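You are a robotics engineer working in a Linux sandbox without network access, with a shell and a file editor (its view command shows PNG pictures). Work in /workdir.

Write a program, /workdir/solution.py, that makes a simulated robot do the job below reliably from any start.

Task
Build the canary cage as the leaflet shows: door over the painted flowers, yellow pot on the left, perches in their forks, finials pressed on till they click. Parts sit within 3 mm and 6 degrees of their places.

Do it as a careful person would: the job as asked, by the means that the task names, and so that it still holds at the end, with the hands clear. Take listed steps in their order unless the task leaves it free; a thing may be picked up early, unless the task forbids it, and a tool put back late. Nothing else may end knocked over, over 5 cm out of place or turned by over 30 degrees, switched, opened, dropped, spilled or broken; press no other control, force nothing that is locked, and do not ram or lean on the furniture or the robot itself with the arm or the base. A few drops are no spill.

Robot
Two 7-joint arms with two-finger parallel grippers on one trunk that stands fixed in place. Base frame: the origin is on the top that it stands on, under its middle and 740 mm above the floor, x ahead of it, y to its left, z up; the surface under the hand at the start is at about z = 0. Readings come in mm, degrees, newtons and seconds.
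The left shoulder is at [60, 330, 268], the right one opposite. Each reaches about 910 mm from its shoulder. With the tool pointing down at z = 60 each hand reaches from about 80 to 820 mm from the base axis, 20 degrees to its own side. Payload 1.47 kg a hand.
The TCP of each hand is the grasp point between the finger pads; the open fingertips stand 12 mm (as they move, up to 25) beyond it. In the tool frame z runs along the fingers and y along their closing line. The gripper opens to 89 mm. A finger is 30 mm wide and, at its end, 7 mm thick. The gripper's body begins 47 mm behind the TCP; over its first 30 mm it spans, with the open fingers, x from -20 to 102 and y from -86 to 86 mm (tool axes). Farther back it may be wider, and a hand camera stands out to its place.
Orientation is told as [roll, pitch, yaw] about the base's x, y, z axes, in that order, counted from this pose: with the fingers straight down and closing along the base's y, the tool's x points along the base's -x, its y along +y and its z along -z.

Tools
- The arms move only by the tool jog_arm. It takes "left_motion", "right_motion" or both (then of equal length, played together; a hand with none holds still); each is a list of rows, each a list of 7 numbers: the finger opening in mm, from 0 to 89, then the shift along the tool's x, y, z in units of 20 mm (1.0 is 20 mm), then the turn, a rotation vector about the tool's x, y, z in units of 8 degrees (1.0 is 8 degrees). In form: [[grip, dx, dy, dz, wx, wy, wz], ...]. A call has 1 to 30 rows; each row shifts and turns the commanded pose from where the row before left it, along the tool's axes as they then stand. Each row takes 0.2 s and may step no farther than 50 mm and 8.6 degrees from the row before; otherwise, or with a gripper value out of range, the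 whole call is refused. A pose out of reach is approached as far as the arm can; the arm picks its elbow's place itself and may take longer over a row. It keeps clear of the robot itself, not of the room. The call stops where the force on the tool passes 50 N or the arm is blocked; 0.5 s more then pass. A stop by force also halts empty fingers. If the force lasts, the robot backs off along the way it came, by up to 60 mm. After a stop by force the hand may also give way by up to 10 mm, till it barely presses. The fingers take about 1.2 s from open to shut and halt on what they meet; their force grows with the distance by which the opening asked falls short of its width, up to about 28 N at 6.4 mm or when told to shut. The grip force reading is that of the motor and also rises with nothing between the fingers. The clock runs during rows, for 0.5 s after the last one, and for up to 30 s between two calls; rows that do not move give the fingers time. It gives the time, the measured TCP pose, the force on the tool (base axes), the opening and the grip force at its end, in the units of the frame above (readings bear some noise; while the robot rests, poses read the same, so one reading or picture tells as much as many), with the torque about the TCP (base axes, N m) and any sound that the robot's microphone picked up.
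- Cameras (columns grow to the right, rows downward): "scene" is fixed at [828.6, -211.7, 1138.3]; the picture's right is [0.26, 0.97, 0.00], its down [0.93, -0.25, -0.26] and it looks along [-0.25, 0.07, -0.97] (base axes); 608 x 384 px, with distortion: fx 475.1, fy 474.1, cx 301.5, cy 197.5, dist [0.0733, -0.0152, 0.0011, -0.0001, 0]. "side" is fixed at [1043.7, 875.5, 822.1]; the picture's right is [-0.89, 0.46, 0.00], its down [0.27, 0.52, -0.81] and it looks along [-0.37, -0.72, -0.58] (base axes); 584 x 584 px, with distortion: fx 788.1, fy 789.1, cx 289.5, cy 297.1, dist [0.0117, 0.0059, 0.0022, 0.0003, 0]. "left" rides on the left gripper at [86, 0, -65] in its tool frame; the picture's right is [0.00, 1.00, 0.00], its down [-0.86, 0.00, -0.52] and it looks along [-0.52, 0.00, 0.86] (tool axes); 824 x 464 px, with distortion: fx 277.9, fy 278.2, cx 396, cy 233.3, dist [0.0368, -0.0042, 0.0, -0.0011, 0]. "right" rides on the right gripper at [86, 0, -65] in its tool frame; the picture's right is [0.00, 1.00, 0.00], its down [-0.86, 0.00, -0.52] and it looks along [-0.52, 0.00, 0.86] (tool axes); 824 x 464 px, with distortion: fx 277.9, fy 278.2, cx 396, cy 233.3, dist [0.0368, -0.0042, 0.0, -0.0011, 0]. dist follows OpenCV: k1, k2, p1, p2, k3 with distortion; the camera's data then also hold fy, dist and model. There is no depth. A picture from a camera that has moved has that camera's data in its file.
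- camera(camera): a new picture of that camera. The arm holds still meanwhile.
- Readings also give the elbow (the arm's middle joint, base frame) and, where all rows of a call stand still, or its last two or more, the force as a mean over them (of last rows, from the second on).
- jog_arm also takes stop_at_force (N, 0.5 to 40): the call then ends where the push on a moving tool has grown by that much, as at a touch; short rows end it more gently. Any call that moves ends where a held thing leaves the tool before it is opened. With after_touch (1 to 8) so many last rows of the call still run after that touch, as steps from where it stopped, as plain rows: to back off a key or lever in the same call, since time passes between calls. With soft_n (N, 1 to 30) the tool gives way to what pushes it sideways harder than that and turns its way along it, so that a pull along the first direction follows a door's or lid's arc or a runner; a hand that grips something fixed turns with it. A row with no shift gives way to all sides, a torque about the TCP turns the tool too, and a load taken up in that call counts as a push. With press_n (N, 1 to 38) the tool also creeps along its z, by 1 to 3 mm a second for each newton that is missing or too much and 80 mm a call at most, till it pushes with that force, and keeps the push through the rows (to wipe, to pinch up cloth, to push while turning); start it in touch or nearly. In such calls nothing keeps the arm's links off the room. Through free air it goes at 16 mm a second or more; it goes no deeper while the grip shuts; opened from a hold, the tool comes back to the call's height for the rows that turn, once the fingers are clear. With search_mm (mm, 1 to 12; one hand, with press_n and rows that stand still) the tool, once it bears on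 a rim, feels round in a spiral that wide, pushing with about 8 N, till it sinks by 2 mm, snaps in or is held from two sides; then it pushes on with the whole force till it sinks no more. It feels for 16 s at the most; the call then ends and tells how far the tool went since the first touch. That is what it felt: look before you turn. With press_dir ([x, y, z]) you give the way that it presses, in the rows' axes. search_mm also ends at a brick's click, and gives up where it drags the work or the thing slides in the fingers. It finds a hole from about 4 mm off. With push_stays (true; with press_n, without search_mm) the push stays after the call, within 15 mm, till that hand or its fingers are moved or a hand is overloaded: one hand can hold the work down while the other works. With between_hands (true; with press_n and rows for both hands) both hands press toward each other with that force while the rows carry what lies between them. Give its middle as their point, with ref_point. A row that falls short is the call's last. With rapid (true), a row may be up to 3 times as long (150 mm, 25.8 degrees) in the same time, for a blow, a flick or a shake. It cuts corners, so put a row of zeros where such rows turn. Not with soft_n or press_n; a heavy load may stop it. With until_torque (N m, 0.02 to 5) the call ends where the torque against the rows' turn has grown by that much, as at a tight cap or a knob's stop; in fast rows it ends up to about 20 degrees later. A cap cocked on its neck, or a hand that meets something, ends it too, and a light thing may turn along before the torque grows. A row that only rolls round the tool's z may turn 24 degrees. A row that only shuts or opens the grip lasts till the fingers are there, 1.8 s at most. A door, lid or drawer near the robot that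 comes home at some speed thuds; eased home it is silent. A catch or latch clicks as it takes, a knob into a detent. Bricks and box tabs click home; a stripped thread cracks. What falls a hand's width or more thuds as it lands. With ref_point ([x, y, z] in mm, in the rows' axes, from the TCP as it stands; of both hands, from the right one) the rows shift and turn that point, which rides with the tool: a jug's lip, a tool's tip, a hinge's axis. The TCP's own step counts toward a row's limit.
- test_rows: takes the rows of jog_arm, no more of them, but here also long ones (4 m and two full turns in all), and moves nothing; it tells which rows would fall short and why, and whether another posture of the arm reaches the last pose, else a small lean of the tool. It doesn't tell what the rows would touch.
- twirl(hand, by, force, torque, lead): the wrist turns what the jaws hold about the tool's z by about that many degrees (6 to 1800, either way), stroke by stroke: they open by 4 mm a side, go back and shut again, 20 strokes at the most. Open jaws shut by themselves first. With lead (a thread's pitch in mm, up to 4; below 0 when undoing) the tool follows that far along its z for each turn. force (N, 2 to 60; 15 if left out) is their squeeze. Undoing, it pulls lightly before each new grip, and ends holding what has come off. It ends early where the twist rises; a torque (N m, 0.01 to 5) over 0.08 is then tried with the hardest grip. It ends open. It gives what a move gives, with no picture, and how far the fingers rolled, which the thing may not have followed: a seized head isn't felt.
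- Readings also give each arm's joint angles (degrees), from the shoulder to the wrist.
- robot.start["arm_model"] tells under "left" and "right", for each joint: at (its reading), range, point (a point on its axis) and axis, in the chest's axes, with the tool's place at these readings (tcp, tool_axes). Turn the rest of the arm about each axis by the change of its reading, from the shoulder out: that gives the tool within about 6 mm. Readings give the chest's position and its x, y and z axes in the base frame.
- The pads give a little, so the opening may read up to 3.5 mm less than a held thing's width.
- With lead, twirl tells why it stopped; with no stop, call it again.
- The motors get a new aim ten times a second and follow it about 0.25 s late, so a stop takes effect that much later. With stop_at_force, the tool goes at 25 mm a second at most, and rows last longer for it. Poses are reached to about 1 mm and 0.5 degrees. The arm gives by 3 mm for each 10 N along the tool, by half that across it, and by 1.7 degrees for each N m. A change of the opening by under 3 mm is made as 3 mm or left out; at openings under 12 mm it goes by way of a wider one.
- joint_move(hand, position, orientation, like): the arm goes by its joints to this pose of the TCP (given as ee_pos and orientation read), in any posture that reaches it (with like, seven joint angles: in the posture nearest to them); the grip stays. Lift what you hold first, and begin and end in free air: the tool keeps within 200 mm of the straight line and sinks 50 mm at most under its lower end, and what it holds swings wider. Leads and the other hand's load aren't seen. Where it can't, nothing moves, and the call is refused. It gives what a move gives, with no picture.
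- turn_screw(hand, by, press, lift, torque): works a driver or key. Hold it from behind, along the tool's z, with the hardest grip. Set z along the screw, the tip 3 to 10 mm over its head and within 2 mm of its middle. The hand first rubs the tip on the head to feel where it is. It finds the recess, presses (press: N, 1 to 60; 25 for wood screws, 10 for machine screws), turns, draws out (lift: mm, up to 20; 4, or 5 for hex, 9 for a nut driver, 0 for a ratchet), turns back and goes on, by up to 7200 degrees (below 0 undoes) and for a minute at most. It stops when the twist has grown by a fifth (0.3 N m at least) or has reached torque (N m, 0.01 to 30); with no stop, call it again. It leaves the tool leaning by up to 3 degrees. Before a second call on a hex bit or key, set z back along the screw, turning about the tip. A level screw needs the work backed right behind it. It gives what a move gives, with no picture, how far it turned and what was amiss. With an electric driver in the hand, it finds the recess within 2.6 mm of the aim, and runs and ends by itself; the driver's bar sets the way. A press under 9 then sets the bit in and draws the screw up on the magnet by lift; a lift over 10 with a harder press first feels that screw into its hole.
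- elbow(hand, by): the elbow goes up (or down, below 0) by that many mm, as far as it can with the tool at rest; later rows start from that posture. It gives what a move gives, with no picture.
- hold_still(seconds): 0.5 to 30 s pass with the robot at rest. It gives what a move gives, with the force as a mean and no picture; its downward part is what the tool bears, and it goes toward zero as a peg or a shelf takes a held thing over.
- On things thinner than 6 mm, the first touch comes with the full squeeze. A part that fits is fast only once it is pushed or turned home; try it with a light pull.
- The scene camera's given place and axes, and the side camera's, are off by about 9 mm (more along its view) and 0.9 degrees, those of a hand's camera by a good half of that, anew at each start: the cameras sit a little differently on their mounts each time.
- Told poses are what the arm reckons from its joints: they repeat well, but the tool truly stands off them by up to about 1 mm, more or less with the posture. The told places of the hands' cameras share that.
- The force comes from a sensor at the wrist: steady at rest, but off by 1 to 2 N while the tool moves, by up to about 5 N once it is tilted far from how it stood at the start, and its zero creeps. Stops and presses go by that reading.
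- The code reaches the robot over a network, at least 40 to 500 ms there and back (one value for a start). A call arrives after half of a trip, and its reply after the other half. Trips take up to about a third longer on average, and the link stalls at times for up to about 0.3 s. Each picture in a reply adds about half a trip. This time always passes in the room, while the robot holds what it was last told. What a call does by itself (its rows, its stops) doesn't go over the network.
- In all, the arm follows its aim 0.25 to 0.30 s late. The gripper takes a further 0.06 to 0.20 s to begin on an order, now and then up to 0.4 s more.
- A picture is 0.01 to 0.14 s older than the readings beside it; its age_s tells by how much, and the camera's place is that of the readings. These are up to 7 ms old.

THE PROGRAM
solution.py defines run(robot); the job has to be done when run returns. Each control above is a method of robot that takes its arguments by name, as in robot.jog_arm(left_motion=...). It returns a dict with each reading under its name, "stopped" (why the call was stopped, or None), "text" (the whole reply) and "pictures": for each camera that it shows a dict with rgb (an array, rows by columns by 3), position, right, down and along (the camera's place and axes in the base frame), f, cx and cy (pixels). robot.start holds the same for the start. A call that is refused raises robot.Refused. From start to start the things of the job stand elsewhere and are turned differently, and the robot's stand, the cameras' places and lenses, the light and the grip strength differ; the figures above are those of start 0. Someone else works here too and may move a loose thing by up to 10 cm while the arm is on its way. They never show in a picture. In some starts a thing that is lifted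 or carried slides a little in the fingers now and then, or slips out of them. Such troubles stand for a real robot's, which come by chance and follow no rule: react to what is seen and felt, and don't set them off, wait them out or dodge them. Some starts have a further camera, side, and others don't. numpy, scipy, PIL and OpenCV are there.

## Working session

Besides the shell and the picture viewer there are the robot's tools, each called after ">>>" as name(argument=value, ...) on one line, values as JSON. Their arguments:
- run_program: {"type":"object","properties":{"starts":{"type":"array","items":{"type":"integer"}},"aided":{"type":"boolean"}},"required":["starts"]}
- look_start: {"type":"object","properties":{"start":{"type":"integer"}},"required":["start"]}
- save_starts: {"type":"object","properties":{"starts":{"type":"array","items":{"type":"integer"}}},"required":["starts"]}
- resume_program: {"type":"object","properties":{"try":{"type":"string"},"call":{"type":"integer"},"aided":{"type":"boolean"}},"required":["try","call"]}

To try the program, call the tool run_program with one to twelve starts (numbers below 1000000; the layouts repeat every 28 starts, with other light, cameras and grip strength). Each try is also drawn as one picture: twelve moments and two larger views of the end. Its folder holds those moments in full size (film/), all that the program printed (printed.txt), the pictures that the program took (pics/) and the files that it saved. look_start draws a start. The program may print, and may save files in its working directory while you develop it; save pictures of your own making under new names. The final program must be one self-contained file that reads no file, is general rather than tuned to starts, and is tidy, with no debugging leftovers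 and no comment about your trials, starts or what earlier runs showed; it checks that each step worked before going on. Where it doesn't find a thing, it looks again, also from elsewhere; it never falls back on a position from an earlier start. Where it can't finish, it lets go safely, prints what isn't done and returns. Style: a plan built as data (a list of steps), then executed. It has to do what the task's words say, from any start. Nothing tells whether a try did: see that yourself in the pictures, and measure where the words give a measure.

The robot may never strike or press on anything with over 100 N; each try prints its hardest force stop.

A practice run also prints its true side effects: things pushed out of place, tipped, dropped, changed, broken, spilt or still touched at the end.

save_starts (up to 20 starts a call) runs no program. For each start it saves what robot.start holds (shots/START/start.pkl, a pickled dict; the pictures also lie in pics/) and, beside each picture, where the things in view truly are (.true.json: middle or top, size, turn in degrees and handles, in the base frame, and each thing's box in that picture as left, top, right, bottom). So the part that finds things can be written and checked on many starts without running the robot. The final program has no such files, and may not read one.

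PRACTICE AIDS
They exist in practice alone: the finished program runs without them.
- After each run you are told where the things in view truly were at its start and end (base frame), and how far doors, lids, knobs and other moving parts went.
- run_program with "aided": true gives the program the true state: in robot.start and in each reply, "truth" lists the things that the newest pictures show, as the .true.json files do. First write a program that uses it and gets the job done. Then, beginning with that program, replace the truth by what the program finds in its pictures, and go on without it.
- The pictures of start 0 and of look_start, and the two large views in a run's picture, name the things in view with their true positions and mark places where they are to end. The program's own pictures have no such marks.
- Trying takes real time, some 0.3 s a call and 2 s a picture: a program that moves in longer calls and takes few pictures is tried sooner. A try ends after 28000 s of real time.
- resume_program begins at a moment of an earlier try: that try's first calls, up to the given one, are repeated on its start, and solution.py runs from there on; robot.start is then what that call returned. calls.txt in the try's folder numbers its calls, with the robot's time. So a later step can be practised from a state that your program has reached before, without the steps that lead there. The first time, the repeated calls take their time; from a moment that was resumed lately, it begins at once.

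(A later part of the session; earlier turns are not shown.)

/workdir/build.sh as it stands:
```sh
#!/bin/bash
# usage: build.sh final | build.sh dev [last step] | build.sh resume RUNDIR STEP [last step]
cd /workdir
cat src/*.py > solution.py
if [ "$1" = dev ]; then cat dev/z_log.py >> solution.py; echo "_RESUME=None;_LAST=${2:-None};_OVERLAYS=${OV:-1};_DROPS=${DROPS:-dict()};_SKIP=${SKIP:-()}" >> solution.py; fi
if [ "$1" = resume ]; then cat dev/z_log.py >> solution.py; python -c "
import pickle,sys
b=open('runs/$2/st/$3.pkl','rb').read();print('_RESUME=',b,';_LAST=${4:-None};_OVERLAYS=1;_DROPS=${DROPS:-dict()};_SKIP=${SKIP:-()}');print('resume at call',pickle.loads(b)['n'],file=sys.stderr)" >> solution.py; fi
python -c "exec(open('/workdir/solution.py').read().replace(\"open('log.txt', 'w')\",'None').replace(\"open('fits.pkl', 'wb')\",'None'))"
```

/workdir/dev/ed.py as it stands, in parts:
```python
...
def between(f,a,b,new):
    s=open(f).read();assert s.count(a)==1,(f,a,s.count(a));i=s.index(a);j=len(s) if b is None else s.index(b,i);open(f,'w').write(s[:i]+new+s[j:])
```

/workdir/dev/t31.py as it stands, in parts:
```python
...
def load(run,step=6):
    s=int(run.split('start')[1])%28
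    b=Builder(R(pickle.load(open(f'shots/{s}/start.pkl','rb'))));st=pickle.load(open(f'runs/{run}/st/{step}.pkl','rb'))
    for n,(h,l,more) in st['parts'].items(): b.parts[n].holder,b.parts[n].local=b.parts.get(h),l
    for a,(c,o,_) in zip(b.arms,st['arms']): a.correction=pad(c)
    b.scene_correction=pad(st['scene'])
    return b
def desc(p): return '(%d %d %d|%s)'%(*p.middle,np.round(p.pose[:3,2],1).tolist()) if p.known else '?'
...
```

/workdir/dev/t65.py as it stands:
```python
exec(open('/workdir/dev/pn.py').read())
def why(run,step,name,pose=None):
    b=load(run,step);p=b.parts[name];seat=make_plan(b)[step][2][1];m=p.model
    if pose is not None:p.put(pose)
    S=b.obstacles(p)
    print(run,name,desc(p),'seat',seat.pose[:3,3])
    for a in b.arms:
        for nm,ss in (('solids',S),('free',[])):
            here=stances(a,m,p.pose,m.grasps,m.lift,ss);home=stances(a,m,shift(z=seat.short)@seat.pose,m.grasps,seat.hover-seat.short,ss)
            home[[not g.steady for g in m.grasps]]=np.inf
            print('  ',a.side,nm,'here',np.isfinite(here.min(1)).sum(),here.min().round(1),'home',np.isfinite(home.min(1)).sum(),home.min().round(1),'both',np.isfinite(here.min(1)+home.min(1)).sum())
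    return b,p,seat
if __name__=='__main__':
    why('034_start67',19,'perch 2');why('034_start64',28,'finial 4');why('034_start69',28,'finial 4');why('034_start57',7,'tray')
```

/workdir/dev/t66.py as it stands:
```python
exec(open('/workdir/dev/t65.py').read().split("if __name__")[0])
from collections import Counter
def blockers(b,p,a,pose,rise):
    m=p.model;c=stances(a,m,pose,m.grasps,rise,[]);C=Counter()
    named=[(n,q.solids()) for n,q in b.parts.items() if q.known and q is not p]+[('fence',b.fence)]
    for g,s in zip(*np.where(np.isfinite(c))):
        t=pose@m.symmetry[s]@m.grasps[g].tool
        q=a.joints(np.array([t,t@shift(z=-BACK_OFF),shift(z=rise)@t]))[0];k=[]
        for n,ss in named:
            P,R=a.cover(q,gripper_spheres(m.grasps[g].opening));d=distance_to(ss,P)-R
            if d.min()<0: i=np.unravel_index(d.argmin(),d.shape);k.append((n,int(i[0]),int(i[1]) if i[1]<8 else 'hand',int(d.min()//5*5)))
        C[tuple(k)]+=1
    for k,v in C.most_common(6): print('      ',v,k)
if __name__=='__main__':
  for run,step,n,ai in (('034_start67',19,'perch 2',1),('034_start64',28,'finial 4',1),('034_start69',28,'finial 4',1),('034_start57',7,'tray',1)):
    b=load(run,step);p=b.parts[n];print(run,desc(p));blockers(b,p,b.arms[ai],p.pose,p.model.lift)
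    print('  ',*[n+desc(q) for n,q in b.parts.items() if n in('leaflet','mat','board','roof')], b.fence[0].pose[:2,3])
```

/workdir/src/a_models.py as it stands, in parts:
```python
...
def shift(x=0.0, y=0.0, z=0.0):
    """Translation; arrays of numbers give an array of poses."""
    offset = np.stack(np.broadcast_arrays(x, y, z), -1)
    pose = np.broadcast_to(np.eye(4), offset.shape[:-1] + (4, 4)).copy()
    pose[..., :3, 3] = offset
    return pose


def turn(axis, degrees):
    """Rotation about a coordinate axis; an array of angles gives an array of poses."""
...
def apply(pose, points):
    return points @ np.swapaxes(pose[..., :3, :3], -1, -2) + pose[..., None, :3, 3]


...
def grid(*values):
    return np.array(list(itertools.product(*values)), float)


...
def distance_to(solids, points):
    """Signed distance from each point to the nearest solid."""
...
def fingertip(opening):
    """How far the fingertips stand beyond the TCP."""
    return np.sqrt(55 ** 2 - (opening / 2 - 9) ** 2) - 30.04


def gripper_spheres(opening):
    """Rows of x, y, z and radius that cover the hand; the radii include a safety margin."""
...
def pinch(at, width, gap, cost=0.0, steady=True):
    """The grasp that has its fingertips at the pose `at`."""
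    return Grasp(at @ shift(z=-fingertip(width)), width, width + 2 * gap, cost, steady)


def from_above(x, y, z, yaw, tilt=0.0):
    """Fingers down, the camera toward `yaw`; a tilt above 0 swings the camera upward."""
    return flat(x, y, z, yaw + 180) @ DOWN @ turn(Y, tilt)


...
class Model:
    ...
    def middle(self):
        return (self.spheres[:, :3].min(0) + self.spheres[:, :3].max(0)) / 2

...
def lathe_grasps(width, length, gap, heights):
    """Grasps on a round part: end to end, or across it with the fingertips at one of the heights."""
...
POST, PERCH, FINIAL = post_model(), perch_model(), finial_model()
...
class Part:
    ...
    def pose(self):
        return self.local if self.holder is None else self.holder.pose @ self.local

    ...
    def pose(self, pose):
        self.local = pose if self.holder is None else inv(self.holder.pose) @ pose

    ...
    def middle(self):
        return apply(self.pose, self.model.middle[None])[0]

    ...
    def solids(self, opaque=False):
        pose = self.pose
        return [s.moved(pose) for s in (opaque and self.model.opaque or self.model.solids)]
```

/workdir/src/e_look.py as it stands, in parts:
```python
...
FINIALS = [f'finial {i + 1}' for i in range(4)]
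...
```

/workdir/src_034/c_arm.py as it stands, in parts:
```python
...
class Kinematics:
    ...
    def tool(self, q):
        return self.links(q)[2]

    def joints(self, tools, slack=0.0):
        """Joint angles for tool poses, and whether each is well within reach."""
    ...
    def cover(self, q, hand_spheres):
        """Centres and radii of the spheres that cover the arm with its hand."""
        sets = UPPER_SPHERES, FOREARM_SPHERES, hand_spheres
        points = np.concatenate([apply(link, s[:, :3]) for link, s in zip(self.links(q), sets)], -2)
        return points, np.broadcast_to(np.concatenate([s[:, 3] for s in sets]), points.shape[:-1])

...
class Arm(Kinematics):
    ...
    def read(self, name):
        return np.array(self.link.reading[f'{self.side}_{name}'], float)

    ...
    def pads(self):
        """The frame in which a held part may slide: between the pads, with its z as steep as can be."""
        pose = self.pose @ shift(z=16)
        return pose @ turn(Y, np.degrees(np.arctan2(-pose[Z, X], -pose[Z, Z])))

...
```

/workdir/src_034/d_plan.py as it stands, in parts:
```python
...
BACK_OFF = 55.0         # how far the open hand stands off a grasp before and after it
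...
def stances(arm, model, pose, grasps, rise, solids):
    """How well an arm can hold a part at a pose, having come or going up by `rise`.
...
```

```bash
cd /workdir; ls runs | sed 's/_start/ /' | awk '{a[$1]=a[$1]" "$2} END{for(k in a) print k":"a[k]}' | sort | tail -22; ls runs/*/st/6.pkl | wc -l; time python dev/t66.py
```

```text
014: 24
015: 24
016: 24
017: 2 24 4
018: 2 24 4
019: 12 2 24 4
020: 12
021: 12
022: 12
023: 0 2 24 25 26 3 4 7
024: 0 2 24 25 26 4
025: 1 10 15 18 19 21 22 27 5 9
026: 11 13 14 16 17 20 23 27 6 8
027: 27
028: 29 31 32 37 38 43 46 47 49 50 55 61
029: 43
030: 43
031: 50
032: 47
033: 47
034: 56 57 58 62 63 64 67 68 69 70 72 73
035: 73
62
034_start67 (682 56 29|[-0.0, -1.0, 0.0])
       4 (('board', 0, 'hand', -15), ('post 2', 0, 7, -5))
       4 (('leaflet', 0, 1, -15),)
       4 (('leaflet', 0, 1, -45), ('board', 0, 'hand', -5))
       3 (('leaflet', 0, 1, -30),)
       2 (('leaflet', 0, 1, -10),)
       2 (('leaflet', 0, 1, -5), ('board', 0, 'hand', -5))
   leaflet(237 -391 131|[-0.0, 0.0, 1.0]) board(585 127 16|[0.0, 0.0, 1.0]) mat(565 -463 6|[0.0, -0.0, 1.0]) roof(477 -551 64|[-0.0, -0.0, 1.0]) [ 553.14 -852.81]
034_start64 (719 -657 9|[-1.0, -0.1, 0.0])
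       14 (('leaflet', 0, 1, -15),)
       9 (('leaflet', 0, 1, -10),)
       6 (('leaflet', 0, 1, -30), ('fence', 1, 'hand', -50))
       4 (('leaflet', 0, 0, -10),)
       2 (('leaflet', 0, 1, -40),)
       2 (('leaflet', 0, 1, -20), ('fence', 1, 'hand', -40))
   leaflet(221 -394 131|[0.0, -0.0, 1.0]) board(580 142 15|[-0.0, -0.0, 1.0]) mat(569 -462 6|[-0.0, 0.0, 1.0]) roof(492 -175 226|[0.0, 0.0, 1.0]) [ 562.45 -852.66]
034_start69 (766 -555 8|[0.4, -0.9, 0.0])
       4 (('leaflet', 0, 1, -30), ('mat', 0, 'hand', -10))
   leaflet(248 -396 132|[-0.0, 0.0, 1.0]) board(577 146 16|[0.0, 0.0, 1.0]) mat(580 -438 7|[-0.0, -0.0, 1.0]) roof(574 -168 226|[0.0, 0.0, 1.0]) [ 583.32 -828.41]
034_start57 (725 -77 22|[0.0, 0.0, 1.0])
       6 (('roof', 0, 'hand', -5),)
   leaflet(510 -370 79|[-0.7, -0.6, -0.2]) board(272 195 15|[0.0, 0.0, 1.0]) mat(661 -219 6|[0.0, 0.0, 1.0]) roof(670 -225 65|[-0.0, 0.0, 1.0]) [ 928.31 -503.6 ]
real	0m1.087s
user	0m1.158s
sys	0m0.057s
```

```bash
cd /workdir; cat > dev/t80.py <<'E'
exec(open('/workdir/dev/pn.py').read())
import glob
seen=set()
for f in sorted(glob.glob('runs/*/st/6.pkl'),reverse=True):
    run=f.split('/')[1];s=int(run.split('start')[1])
    if s in seen: continue
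    seen.add(s)
    try:b=load(run,6)
    except Exception as e: print(run,e);continue
    print(run,s%28,*[ '(%d %d %d|%s)'%(*b.parts[n].middle,'up' if b.parts[n].pose[2,2]>.5 else '%d'%np.degrees(np.arctan2(b.parts[n].pose[1,2],b.parts[n].pose[0,2]))) if b.parts[n].known else '?' for n in FINIALS],'tray',b.parts['tray'].middle[:2].round(),'mat',b.mat.middle[:2].round())
E
python dev/t80.py; cat dev/pn.py
```

```text
034_start73 17 (651 -547 29|up) (736 -536 23|107) (684 -621 9|-171) (773 -570 9|-117) tray [ 669. -423.] mat [ 565. -479.]
034_start72 16 (700 -571 23|-162) (631 -539 23|-179) (660 -590 29|up) (739 -635 8|147) tray [ 682. -419.] mat [ 576. -471.]
034_start70 14 (654 -542 29|up) (658 -589 29|up) (711 -605 23|-56) (734 -550 22|-2) tray [ 692. -404.] mat [ 569. -474.]
034_start69 13 (629 -525 23|-26) (658 -580 23|62) (709 -524 29|up) (766 -555 8|-63) tray [ 707. -404.] mat [ 581. -438.]
034_start68 12 (672 -541 23|141) (633 -569 23|166) (605 -603 23|33) (719 -595 23|-72) tray [ 659. -426.] mat [ 552. -476.]
034_start67 11 (618 -556 22|-17) (704 -531 29|up) (594 -482 22|53) (688 -592 22|11) tray [ 670. -410.] mat [ 566. -463.]
034_start64 8 (631 -545 23|-89) (705 -538 29|up) (637 -598 23|15) (719 -656 9|-175) tray [ 678. -415.] mat [ 569. -463.]
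034_start63 7 (613 -595 23|-155) (653 -556 29|up) (708 -560 29|up) (705 -607 29|up) tray [ 691. -423.] mat [ 577. -477.]
034_start62 6 (657 -546 29|up) (688 -590 22|165) (712 -545 29|up) (574 -648 9|-145) tray [ 683. -423.] mat [ 576. -472.]
034_start58 2 (621 -571 23|-101) (588 -529 23|-169) (682 -538 29|up) (683 -586 29|up) tray [ 652. -417.] mat [ 546. -467.]
034_start57 1 (800 -173 22|47) (845 -191 22|-56) (863 -210 22|-90) (829 -152 22|-142) tray [726. -77.] mat [ 661. -219.]
034_start56 0 (650 -568 29|up) (710 -609 29|up) (655 -615 29|up) (731 -566 23|-138) tray [ 664. -443.] mat [ 563. -503.]
028_start61 5 (649 -554 22|168) (685 -553 29|up) (631 -602 29|up) (708 -609 22|55) tray [ 654. -430.] mat [ 548. -482.]
028_start55 27 (650 -538 29|up) (613 -555 23|108) (706 -538 29|up) (673 -642 9|158) tray [ 679. -416.] mat [ 570. -463.]
028_start50 22 (589 -590 9|-152) (594 -432 23|91) (677 -557 29|up) (681 -510 29|up) tray [ 696. -378.] mat [ 553. -424.]
028_start49 21 (690 -560 22|133) (605 -544 22|-171) (773 -515 8|153) (582 -655 8|42) tray [ 664. -418.] mat [ 558. -468.]
028_start47 19 (687 -534 23|167) (681 -578 23|-161) (650 -540 29|up) (628 -625 9|-114) tray [ 679. -418.] mat [ 570. -465.]
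028_start46 18 (633 -457 22|151) (618 -514 22|95) (688 -515 22|-82) (713 -472 29|up) tray [ 685. -349.] mat [ 578. -398.]
028_start43 15 (712 -517 29|up) (657 -524 29|up) (700 -554 23|9) (621 -565 22|-116) tray [ 669. -399.] mat [ 569. -460.]
028_start38 10 (595 -542 23|-146) (599 -602 23|-114) (700 -656 9|11) (756 -529 8|126) tray [ 692. -412.] mat [ 553. -467.]
028_start37 9 (687 -591 22|114) (682 -554 22|169) (617 -546 22|53) (644 -587 29|up) tray [ 677. -418.] mat [ 568. -463.]
028_start32 4 (639 -568 23|-171) (657 -607 23|81) (720 -600 23|-174) (749 -552 15|up) tray [ 676. -433.] mat [ 565. -474.]
028_start31 3 (700 -562 22|-133) (614 -538 23|98) (660 -586 29|up) (684 -617 15|up) tray [ 676. -382.] mat [ 580. -464.]
026_start8 8 (637 -599 23|15) (631 -546 23|-89) (719 -658 9|-176) (705 -539 30|up) tray [ 678. -417.] mat [ 570. -464.]
026_start6 6 (683 -589 23|165) (653 -546 30|up) (708 -545 32|up) (572 -649 10|-146) tray [ 680. -423.] mat [ 574. -471.]
026_start27 27 (672 -643 10|158) (613 -556 24|108) (650 -539 31|up) (704 -539 33|up) tray [ 678. -417.] mat [ 570. -464.]
026_start20 20 (628 -519 22|-3) (687 -521 23|44) (705 -591 22|-125) (627 -637 9|-28) tray [ 696. -407.] mat [ 588. -454.]
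026_start17 17 (734 -537 22|107) (681 -623 7|-171) (770 -571 8|-117) (647 -549 29|up) tray [ 666. -424.] mat [ 562. -481.]
026_start16 16 (698 -575 22|-162) (738 -639 8|147) (630 -543 22|179) (658 -593 29|up) tray [ 680. -422.] mat [ 574. -474.]
026_start14 14 (708 -603 24|-57) (732 -548 23|-3) (652 -540 30|up) (655 -587 30|up) tray [ 691. -402.] mat [ 568. -470.]
026_start13 13 (629 -525 23|-26) (657 -580 23|62) (709 -524 29|up) (766 -554 9|-63) tray [ 705. -405.] mat [ 581. -438.]
026_start11 11 (690 -592 25|10) (620 -556 25|-17) (595 -483 24|52) (706 -531 33|up) tray [ 671. -411.] mat [ 565. -466.]
025_start9 9 (688 -590 24|114) (683 -552 24|168) (618 -544 24|52) (615 -549 42|up) tray [ 678. -417.] mat [ 569. -461.]
025_start5 5 (650 -553 26|170) (711 -606 23|55) (705 -611 37|up) (632 -600 29|up) tray [ 655. -430.] mat [ 550. -482.]
025_start22 22 (595 -433 23|90) (681 -511 30|up) (677 -557 29|up) (595 -585 15|up) tray [ 697. -378.] mat [ 554. -424.]
025_start21 21 (604 -540 23|-172) (689 -557 24|133) (773 -512 9|154) (612 -539 37|up) tray [ 663. -416.] mat [ 557. -466.]
025_start19 19 (681 -578 23|-162) (687 -533 23|167) (628 -624 9|-115) (650 -540 30|up) tray [ 678. -417.] mat [ 571. -465.]
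025_start18 18 (619 -513 22|95) (690 -515 22|-82) (634 -457 22|152) (714 -472 29|up) tray [ 686. -349.] mat [ 579. -399.]
025_start15 15 (701 -552 23|9) (627 -557 30|up) ? (624 -562 43|up) tray [ 672. -398.] mat [ 571. -459.]
025_start10 10 (600 -602 23|-113) (596 -543 23|-145) (757 -529 8|127) (604 -594 42|up) tray [ 693. -412.] mat [ 553. -467.]
025_start1 1 (865 -210 23|-89) (831 -152 22|-143) (798 -177 29|up) (834 -150 43|up) tray [728. -77.] mat [ 664. -220.]
024_start4 4 (658 -600 9|81) (656 -606 25|81) (655 -610 42|up) (639 -567 24|-171) tray [ 674. -425.] mat [ 412. -462.]
024_start26 26 (671 -541 22|-121) (638 -597 22|81) (716 -548 22|-178) (700 -625 8|3) tray [ 680. -415.] mat [ 574. -467.]
024_start25 25 (695 -599 23|12) (737 -536 23|-94) (637 -542 23|118) (725 -587 29|up) tray [ 689. -419.] mat [ 584. -472.]
024_start24 24 (635 -535 22|-59) (616 -625 8|-175) (725 -575 22|-29) ? tray [ 676. -417.] mat [ 568. -464.]
024_start2 2 (622 -567 29|up) (587 -531 22|-168) (683 -588 29|up) (621 -573 43|up) tray [ 651. -419.] mat [ 545. -470.]
024_start0 0 (731 -566 22|-139) (655 -615 29|up) (650 -568 29|up) ? tray [ 665. -443.] mat [ 563. -503.]
023_start7 7 (612 -595 22|-155) (652 -557 29|up) ? ? tray [ 607. -160.] mat [ 577. -478.]
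023_start3 3 (697 -561 23|-133) (656 -584 30|up) (611 -536 24|98) (681 -615 15|up) tray [ 558. -140.] mat [ 579. -461.]
019_start12 12 (606 -603 22|33) (634 -569 22|166) (720 -596 23|-72) (673 -542 23|142) tray [ 585. -174.] mat [ 612. -474.]
# helpers: views by call number from a run (tool pose etc. from logs is not needed: camera data is in json)
exec(open('/workdir/dev/t31.py').read().split("if __name__")[0])
def pics(run):
    fs=[f for f in sorted(glob.glob(f'runs/{run}/pics/*.png'),key=lambda f:int(os.path.basename(f).split('_')[0])) if '/000_' not in f]
    calls=[l for l in open(f'runs/{run}/calls.txt') if 'camera' in l]
    return {int(re.match(r'\s*(\d+)',l)[1]):f for l,f in zip(calls,fs)}
def vw(b,run,n):
    f=pics(run)[n];p=json.load(open(f[:-3]+'json'));p['rgb']=cv2.imread(f)[...,::-1].copy();p['n']=n
    side=f.split('_')[-1][:-4]
    if side=='scene': return View(p,b.scene_correction)
    a=b.arms[side=='right'];v=View(p,a.correction);return View(p,a.correction,v.told@inv(EYE),float(os.environ.get('OP',30)))
```

```bash
cd /workdir; cat dev/ed.py; cat > /tmp/e1.py <<'E'
exec(open('/workdir/dev/ed.py').read())
between(A,'def lathe_grasps','def pot_model','''def lathe_grasps(width, length, gap, heights):
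    """Grasps on a round part: end to end, or across it with the fingertips at one of the heights."""
    ends = shift(z=length / 2) @ turn(X, 90)
    grasps = [pinch(ends @ from_above(0, 0, 0, yaw) @ shift(aside, 0, depth * width), length, gap, cost, False)
              for yaw in (0, 180) for aside, depth, cost in ((0, 0.28, 2.5), (-9, 0.22, 3.5), (9, 0.22, 3.5))]
    for tilt, height, aside in grid(range(-60, 61, 15), heights, (-9, -4, 0, 4, 9)):
        cost = (height - heights[0]) / 10 + (aside / 14) ** 2 + abs(tilt) / 80
        if tilt or not aside:
            at = from_above(0, 0, height, 0, tilt) @ shift(x=aside)
            grasps.append(pinch(at, width, gap, cost, abs(tilt) <= 45))
    # For when it lies; a leaning hand then holds it with the lower corners of the pads.
    holds = [(tilt, 0, depth) for tilt, depth in grid((75, 90, 105), (0.22, 0.3))]
    holds += [(tilt, 9 * np.sign(90 - tilt), depth) for tilt, depth in grid((75, 105, 120, 135), (0.1, 0.2))]
    for (tilt, aside, depth), side in itertools.product(holds, (-1, 1)):
        at = from_above(0, 0, heights[1], 0, side * tilt) @ shift(side * aside, 0, depth * width)
        grasps.append(pinch(at, width, gap, 1.2 - depth + abs(aside) / 18, False))
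    return grasps


''')
E
python /tmp/e1.py; ./build.sh dev; cat > /tmp/t.py <<'E'
exec(open('/workdir/dev/t66.py').read().split("if __name__")[0])
for g in FINIAL.grasps[-28:]:
    c=apply(g.tool,np.array([[-15,0,fingertip(18)],[15,0,fingertip(18)]]));print(g.tool[:3,2].round(2),c[:,[0,2]].round(1).tolist())
why('034_start64',28,'finial 4');why('034_start69',28,'finial 4')
E
python /tmp/t.py
```

```text
A,B,C,D,E_,F=['/workdir/src/%s.py'%n for n in('a_models','b_vision','c_arm','d_plan','e_look','f_work')]
def sub(f,a,b):
    s=open(f).read();assert s.count(a)==1,(f,a,s.count(a));open(f,'w').write(s.replace(a,b))
def between(f,a,b,new):
    s=open(f).read();assert s.count(a)==1,(f,a,s.count(a));i=s.index(a);j=len(s) if b is None else s.index(b,i);open(f,'w').write(s[:i]+new+s[j:])Traceback (most recent call last):
  File "/tmp/t.py", line 1, in <module>
    exec(open('/workdir/dev/t66.py').read().split("if __name__")[0])
    ~~~~^^^^^^^^^^^^^^^^^^^^^^^^^^^^^^^^^^^^^^^^^^^^^^^^^^^^^^^^^^^^
  File "<string>", line 1
    exec(open('/workdir/dev/t65.py').read().split("
                                                  ^
SyntaxError: unterminated string literal (detected at line 1)
```

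```bash
cd /workdir; python - <<'E'
s=open('dev/t65.py').read().split("if __name__")[0]
t=open('dev/t66.py').read().split("\n",1)[1].split("if __name__")[0]
open('dev/why.py','w').write(s+t)
E
cat > /tmp/t.py <<'E'
exec(open('/workdir/dev/why.py').read())
for g in FINIAL.grasps[-28:]:
    c=apply(g.tool,np.array([[-15,0,fingertip(18)],[15,0,fingertip(18)]]));print(g.tool[:3,2].round(2),c[:,[0,2]].round(1).tolist())
why('034_start64',28,'finial 4');why('034_start69',28,'finial 4')
E
python /tmp/t.py
```

```text
[-0.97  0.   -0.26] [[-7.7, 19.5], [0.1, -9.5]]
[ 0.97 -0.   -0.26] [[-0.1, -9.5], [7.7, 19.5]]
[-0.97  0.   -0.26] [[-9.1, 19.1], [-1.3, -9.9]]
[ 0.97 -0.   -0.26] [[1.3, -9.9], [9.1, 19.1]]
[-1.  0. -0.] [[-4.0, 21.0], [-4.0, -9.0]]
[ 1. -0. -0.] [[4.0, -9.0], [4.0, 21.0]]
[-1.  0. -0.] [[-5.4, 21.0], [-5.4, -9.0]]
[ 1. -0. -0.] [[5.4, -9.0], [5.4, 21.0]]
[-0.97  0.    0.26] [[0.1, 21.5], [-7.7, -7.5]]
[ 0.97 -0.    0.26] [[7.7, -7.5], [-0.1, 21.5]]
[-0.97  0.    0.26] [[-1.3, 21.9], [-9.1, -7.1]]
[ 0.97 -0.    0.26] [[9.1, -7.1], [1.3, 21.9]]
[-0.97  0.   -0.26] [[-8.0, 28.7], [-0.2, -0.3]]
[ 0.97 -0.   -0.26] [[0.2, -0.3], [8.0, 28.7]]
[-0.97  0.   -0.26] [[-9.7, 28.3], [-1.9, -0.7]]
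[ 0.97 -0.   -0.26] [[1.9, -0.7], [9.7, 28.3]]
[-0.97  0.    0.26] [[-0.2, 12.3], [-8.0, -16.7]]
[ 0.97 -0.    0.26] [[8.0, -16.7], [0.2, 12.3]]
[-0.97  0.    0.26] [[-1.9, 12.7], [-9.7, -16.3]]
[ 0.97 -0.    0.26] [[9.7, -16.3], [1.9, 12.7]]
[-0.87  0.    0.5 ] [[1.4, 12.1], [-13.6, -13.9]]
[ 0.87 -0.    0.5 ] [[13.6, -13.9], [-1.4, 12.1]]
[-0.87  0.    0.5 ] [[-0.1, 13.0], [-15.1, -13.0]]
[ 0.87 -0.    0.5 ] [[15.1, -13.0], [0.1, 13.0]]
[-0.71  0.    0.71] [[3.0, 11.5], [-18.2, -9.7]]
[ 0.71 -0.    0.71] [[18.2, -9.7], [-3.0, 11.5]]
[-0.71  0.    0.71] [[1.7, 12.8], [-19.5, -8.4]]
[ 0.71 -0.    0.71] [[19.5, -8.4], [-1.7, 12.8]]
034_start64 finial 4 (719 -657 9|[-1.0, -0.1, 0.0]) seat [ 432.37 -286.55  184.04]
   left solids here 0 inf home 63 0.5 both 0
   left free here 0 inf home 90 0.1 both 0
   right solids here 0 inf home 93 0.0 both 0
   right free here 35 0.7 home 93 0.0 both 9
034_start69 finial 4 (766 -555 8|[0.4, -0.9, 0.0]) seat [ 460.22 -114.05  184.08]
   left solids here 0 inf home 87 0.0 both 0
   left free here 0 inf home 93 0.0 both 0
   right solids here 0 inf home 93 0.0 both 0
   right free here 8 0.8 home 93 0.0 both 0
```

```bash
cd /workdir; sed -i 's/9 \* np.sign(90 - tilt)/9 * np.sign(tilt - 90)/' src/a_models.py; ./build.sh dev; python /tmp/t.py | tail -26
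```

```text
[-0.97  0.   -0.26] [[-3.3, 11.3], [4.5, -17.6]]
[ 0.97 -0.   -0.26] [[-4.5, -17.6], [3.3, 11.3]]
[-0.97  0.   -0.26] [[-5.0, 10.9], [2.7, -18.1]]
[ 0.97 -0.   -0.26] [[-2.7, -18.1], [5.0, 10.9]]
[-0.97  0.    0.26] [[4.5, 29.6], [-3.3, 0.7]]
[ 0.97 -0.    0.26] [[3.3, 0.7], [-4.5, 29.6]]
[-0.97  0.    0.26] [[2.7, 30.1], [-5.0, 1.1]]
[ 0.97 -0.    0.26] [[5.0, 1.1], [-2.7, 30.1]]
[-0.87  0.    0.5 ] [[10.4, 27.7], [-4.6, 1.7]]
[ 0.87 -0.    0.5 ] [[4.6, 1.7], [-10.4, 27.7]]
[-0.87  0.    0.5 ] [[8.9, 28.6], [-6.1, 2.6]]
[ 0.87 -0.    0.5 ] [[6.1, 2.6], [-8.9, 28.6]]
[-0.71  0.    0.71] [[15.7, 24.2], [-5.5, 3.0]]
[ 0.71 -0.    0.71] [[5.5, 3.0], [-15.7, 24.2]]
[-0.71  0.    0.71] [[14.4, 25.5], [-6.8, 4.3]]
[ 0.71 -0.    0.71] [[6.8, 4.3], [-14.4, 25.5]]
034_start64 finial 4 (719 -657 9|[-1.0, -0.1, 0.0]) seat [ 432.37 -286.55  184.04]
   left solids here 0 inf home 63 0.5 both 0
   left free here 0 inf home 90 0.1 both 0
   right solids here 0 inf home 93 0.0 both 0
   right free here 37 0.5 home 93 0.0 both 9
034_start69 finial 4 (766 -555 8|[0.4, -0.9, 0.0]) seat [ 460.22 -114.05  184.08]
   left solids here 0 inf home 87 0.0 both 0
   left free here 0 inf home 93 0.0 both 0
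   right solids here 0 inf home 93 0.0 both 0
   right free here 16 0.5 home 93 0.0 both 0
```

```bash
cd /workdir; cat > /tmp/t.py <<'E'
exec(open('/workdir/dev/why.py').read())
for run in('034_start64','034_start69'):
    b=load(run,28);p=b.parts['finial 4'];a=b.arms[1];m=p.model;print(run,desc(p),p.pose[:3,3],p.pose[:3,2])
    c=stances(a,m,p.pose,m.grasps,m.lift,[])
    named=[(n,q.solids()) for n,q in b.parts.items() if q.known and q is not p]+[('fence',b.fence)]
    for g,s in zip(*np.where(np.isfinite(c))):
        t=p.pose@m.symmetry[s]@m.grasps[g].tool
        q=a.joints(np.array([t,t@shift(z=-BACK_OFF),shift(z=m.lift)@t]))[0];k=[]
        for n,ss in named:
            P,R=a.cover(q,gripper_spheres(m.grasps[g].opening));d=distance_to(ss,P)-R
            if d.min()<0: i=np.unravel_index(d.argmin(),d.shape);k.append((n,int(i[0]),int(i[1]) if i[1]<8 else 'hand',round(float(d.min()),1)))
        print(g,t[:3,2].round(2),t[:3,0].round(1),q[0,:4].round(),k)
E
python /tmp/t.py
```

```text
034_start64 (719 -657 9|[-1.0, -0.1, 0.0]) [ 735.15 -656.18    8.92] [-1.   -0.06  0.01]
0 [ 0.   -0.26 -0.97] [-0.1  1.  -0.3] [-22.  67.  -0.  48.] [('leaflet', 0, 1, -40.0)]
1 [ 0.   -0.26 -0.97] [-0.1  1.  -0.3] [-23.  68.  -0.  45.] [('leaflet', 0, 1, -42.8)]
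1 [ 0.02 -0.5  -0.87] [-0.1  0.9 -0.5] [-19.  62.  -0.  60.] [('leaflet', 0, 1, -29.4)]
3 [ 0.   -0.26 -0.97] [ 0.1 -1.   0.3] [-22.  67.  -0.  48.] [('leaflet', 0, 1, -40.0)]
5 [ 0.   -0.26 -0.97] [ 0.1 -1.   0.3] [-23.  68.  -0.  45.] [('leaflet', 0, 1, -42.8)]
5 [ 0.02 -0.5  -0.87] [ 0.1 -0.9  0.5] [-19.  62.  -0.  60.] [('leaflet', 0, 1, -29.4)]
5 [ 0.03 -0.71 -0.71] [ 0.  -0.7  0.7] [-16.  61.  -0.  65.] [('leaflet', 0, 1, -27.5)]
5 [ 0.04 -0.86 -0.5 ] [ 0.  -0.5  0.9] [-12.  64.  -0.  66.] [('leaflet', 0, 1, -32.4), ('mat', 0, 'hand', -3.6)]
8 [ 0.49  0.03 -0.87] [0.9 0.  0.5] [-28.  53.  -0.  79.] [('leaflet', 0, 1, -11.4)]
9 [ 0.49  0.03 -0.87] [0.9 0.  0.5] [-28.  53.  -0.  78.] [('leaflet', 0, 1, -12.2)]
10 [ 0.49  0.03 -0.87] [0.9 0.  0.5] [-28.  54.  -0.  77.] [('leaflet', 0, 1, -13.2)]
10 [ 0.48  0.25 -0.84] [ 0.9 -0.1  0.5] [-33.  61.  -0.  63.] [('leaflet', 0, 1, -28.7), ('fence', 1, 'hand', -47.3)]
13 [ 0.49  0.03 -0.87] [0.9 0.  0.5] [-28.  53.  -0.  80.] [('leaflet', 0, 1, -10.3)]
14 [ 0.49  0.03 -0.87] [0.9 0.  0.5] [-28.  53.  -0.  79.] [('leaflet', 0, 1, -11.1)]
15 [ 0.49  0.03 -0.87] [0.9 0.  0.5] [-28.  53.  -0.  78.] [('leaflet', 0, 1, -12.1)]
15 [ 0.48  0.25 -0.84] [ 0.9 -0.1  0.5] [-33.  60.  -0.  64.] [('leaflet', 0, 1, -27.2), ('fence', 1, 'hand', -47.6)]
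18 [ 0.49  0.03 -0.87] [0.9 0.  0.5] [-28.  52.  -0.  81.] [('leaflet', 0, 1, -9.2)]
19 [ 0.49  0.03 -0.87] [0.9 0.  0.5] [-28.  52.  -0.  80.] [('leaflet', 0, 1, -10.0)]
20 [ 0.49  0.03 -0.87] [0.9 0.  0.5] [-28.  53.  -0.  79.] [('leaflet', 0, 1, -10.9)]
20 [ 0.48  0.25 -0.84] [ 0.9 -0.1  0.5] [-33.  59.  -0.  65.] [('leaflet', 0, 1, -25.7), ('fence', 1, 'hand', -47.8)]
24 [ 0.7   0.04 -0.72] [0.7 0.  0.7] [-28.  52.  -0.  84.] [('leaflet', 0, 1, -8.5)]
25 [ 0.7   0.04 -0.72] [0.7 0.  0.7] [-28.  52.  -0.  83.] [('leaflet', 0, 1, -8.7)]
25 [ 0.69  0.22 -0.69] [ 0.7 -0.1  0.7] [-33.  55.  -0.  77.] [('leaflet', 0, 1, -16.1), ('fence', 1, 'hand', -39.1)]
29 [ 0.7   0.04 -0.72] [0.7 0.  0.7] [-28.  51.  -0.  85.] [('leaflet', 0, 0, -7.6)]
30 [ 0.7   0.04 -0.72] [0.7 0.  0.7] [-28.  51.  -0.  84.] [('leaflet', 0, 0, -7.8)]
30 [ 0.69  0.22 -0.69] [ 0.7 -0.1  0.7] [-33.  55.  -0.  78.] [('leaflet', 0, 1, -15.0), ('fence', 1, 'hand', -39.3)]
34 [ 0.7   0.04 -0.72] [0.7 0.  0.7] [-28.  51.  -0.  85.] [('leaflet', 0, 0, -6.9)]
35 [ 0.7   0.04 -0.72] [0.7 0.  0.7] [-28.  51.  -0.  85.] [('leaflet', 0, 0, -7.1)]
35 [ 0.69  0.22 -0.69] [ 0.7 -0.1  0.7] [-33.  54.  -0.  79.] [('leaflet', 0, 1, -13.9), ('fence', 1, 'hand', -39.5)]
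40 [ 0.86  0.05 -0.51] [0.5 0.  0.9] [-31.  52.  -0.  87.] [('leaflet', 0, 1, -8.3)]
45 [ 0.86  0.05 -0.51] [0.5 0.  0.9] [-31.  51.  -0.  88.] [('leaflet', 0, 1, -7.3)]
50 [ 0.86  0.05 -0.51] [0.5 0.  0.9] [-32.  51.  -0.  88.] [('leaflet', 0, 1, -6.4)]
114 [ 0.48  0.25 -0.84] [-0.9  0.1 -0.5] [-33.  61.  -0.  63.] [('leaflet', 0, 1, -28.7), ('fence', 1, 'hand', -47.3)]
114 [ 0.49  0.03 -0.87] [-0.9 -0.  -0.5] [-28.  54.  -0.  77.] [('leaflet', 0, 1, -13.2)]
115 [ 0.49  0.03 -0.87] [-0.9 -0.  -0.5] [-28.  53.  -0.  78.] [('leaflet', 0, 1, -12.2)]
116 [ 0.49  0.03 -0.87] [-0.9 -0.  -0.5] [-28.  53.  -0.  79.] [('leaflet', 0, 1, -11.4)]
119 [ 0.48  0.25 -0.84] [-0.9  0.1 -0.5] [-33.  60.  -0.  64.] [('leaflet', 0, 1, -27.2), ('fence', 1, 'hand', -47.6)]
119 [ 0.49  0.03 -0.87] [-0.9 -0.  -0.5] [-28.  53.  -0.  78.] [('leaflet', 0, 1, -12.1)]
120 [ 0.49  0.03 -0.87] [-0.9 -0.  -0.5] [-28.  53.  -0.  79.] [('leaflet', 0, 1, -11.1)]
121 [ 0.49  0.03 -0.87] [-0.9 -0.  -0.5] [-28.  53.  -0.  80.] [('leaflet', 0, 1, -10.3)]
124 [ 0.48  0.25 -0.84] [-0.9  0.1 -0.5] [-33.  59.  -0.  65.] [('leaflet', 0, 1, -25.7), ('fence', 1, 'hand', -47.8)]
124 [ 0.49  0.03 -0.87] [-0.9 -0.  -0.5] [-28.  53.  -0.  79.] [('leaflet', 0, 1, -10.9)]
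125 [ 0.49  0.03 -0.87] [-0.9 -0.  -0.5] [-28.  52.  -0.  80.] [('leaflet', 0, 1, -10.0)]
126 [ 0.49  0.03 -0.87] [-0.9 -0.  -0.5] [-28.  52.  -0.  81.] [('leaflet', 0, 1, -9.2)]
129 [ 0.25  0.01 -0.97] [1.  0.1 0.2] [-28.  61.  -0.  61.] [('leaflet', 0, 1, -28.2)]
130 [ 0.25  0.01 -0.97] [-1.  -0.1 -0.2] [-28.  61.  -0.  61.] [('leaflet', 0, 1, -28.2)]
141 [ 0.25  0.01 -0.97] [1.  0.1 0.2] [-28.  62.  -0.  57.] [('leaflet', 0, 1, -32.1)]
141 [ 0.26 -0.24 -0.94] [1.  0.1 0.2] [-24.  56.  -0.  72.] [('leaflet', 0, 1, -17.6)]
142 [ 0.25  0.01 -0.97] [-1.  -0.1 -0.2] [-28.  62.  -0.  57.] [('leaflet', 0, 1, -32.1)]
142 [ 0.26 -0.24 -0.94] [-1.  -0.1 -0.2] [-24.  56.  -0.  72.] [('leaflet', 0, 1, -17.6)]
143 [ 0.25  0.01 -0.97] [1.  0.1 0.2] [-28.  63.  -0.  57.] [('leaflet', 0, 1, -32.8)]
144 [ 0.25  0.01 -0.97] [-1.  -0.1 -0.2] [-28.  63.  -0.  57.] [('leaflet', 0, 1, -32.8)]Traceback (most recent call last):
  File "/tmp/t.py", line 3, in <module>
    b=load(run,28);p=b.parts['finial 4'];a=b.arms[1];m=p.model;print(run,desc(p),p.pose[:3,3],p.pose[:3,2])
  File "<string>", line 7, in load
TypeError: 'numpy.ndarray' object is not callable
```

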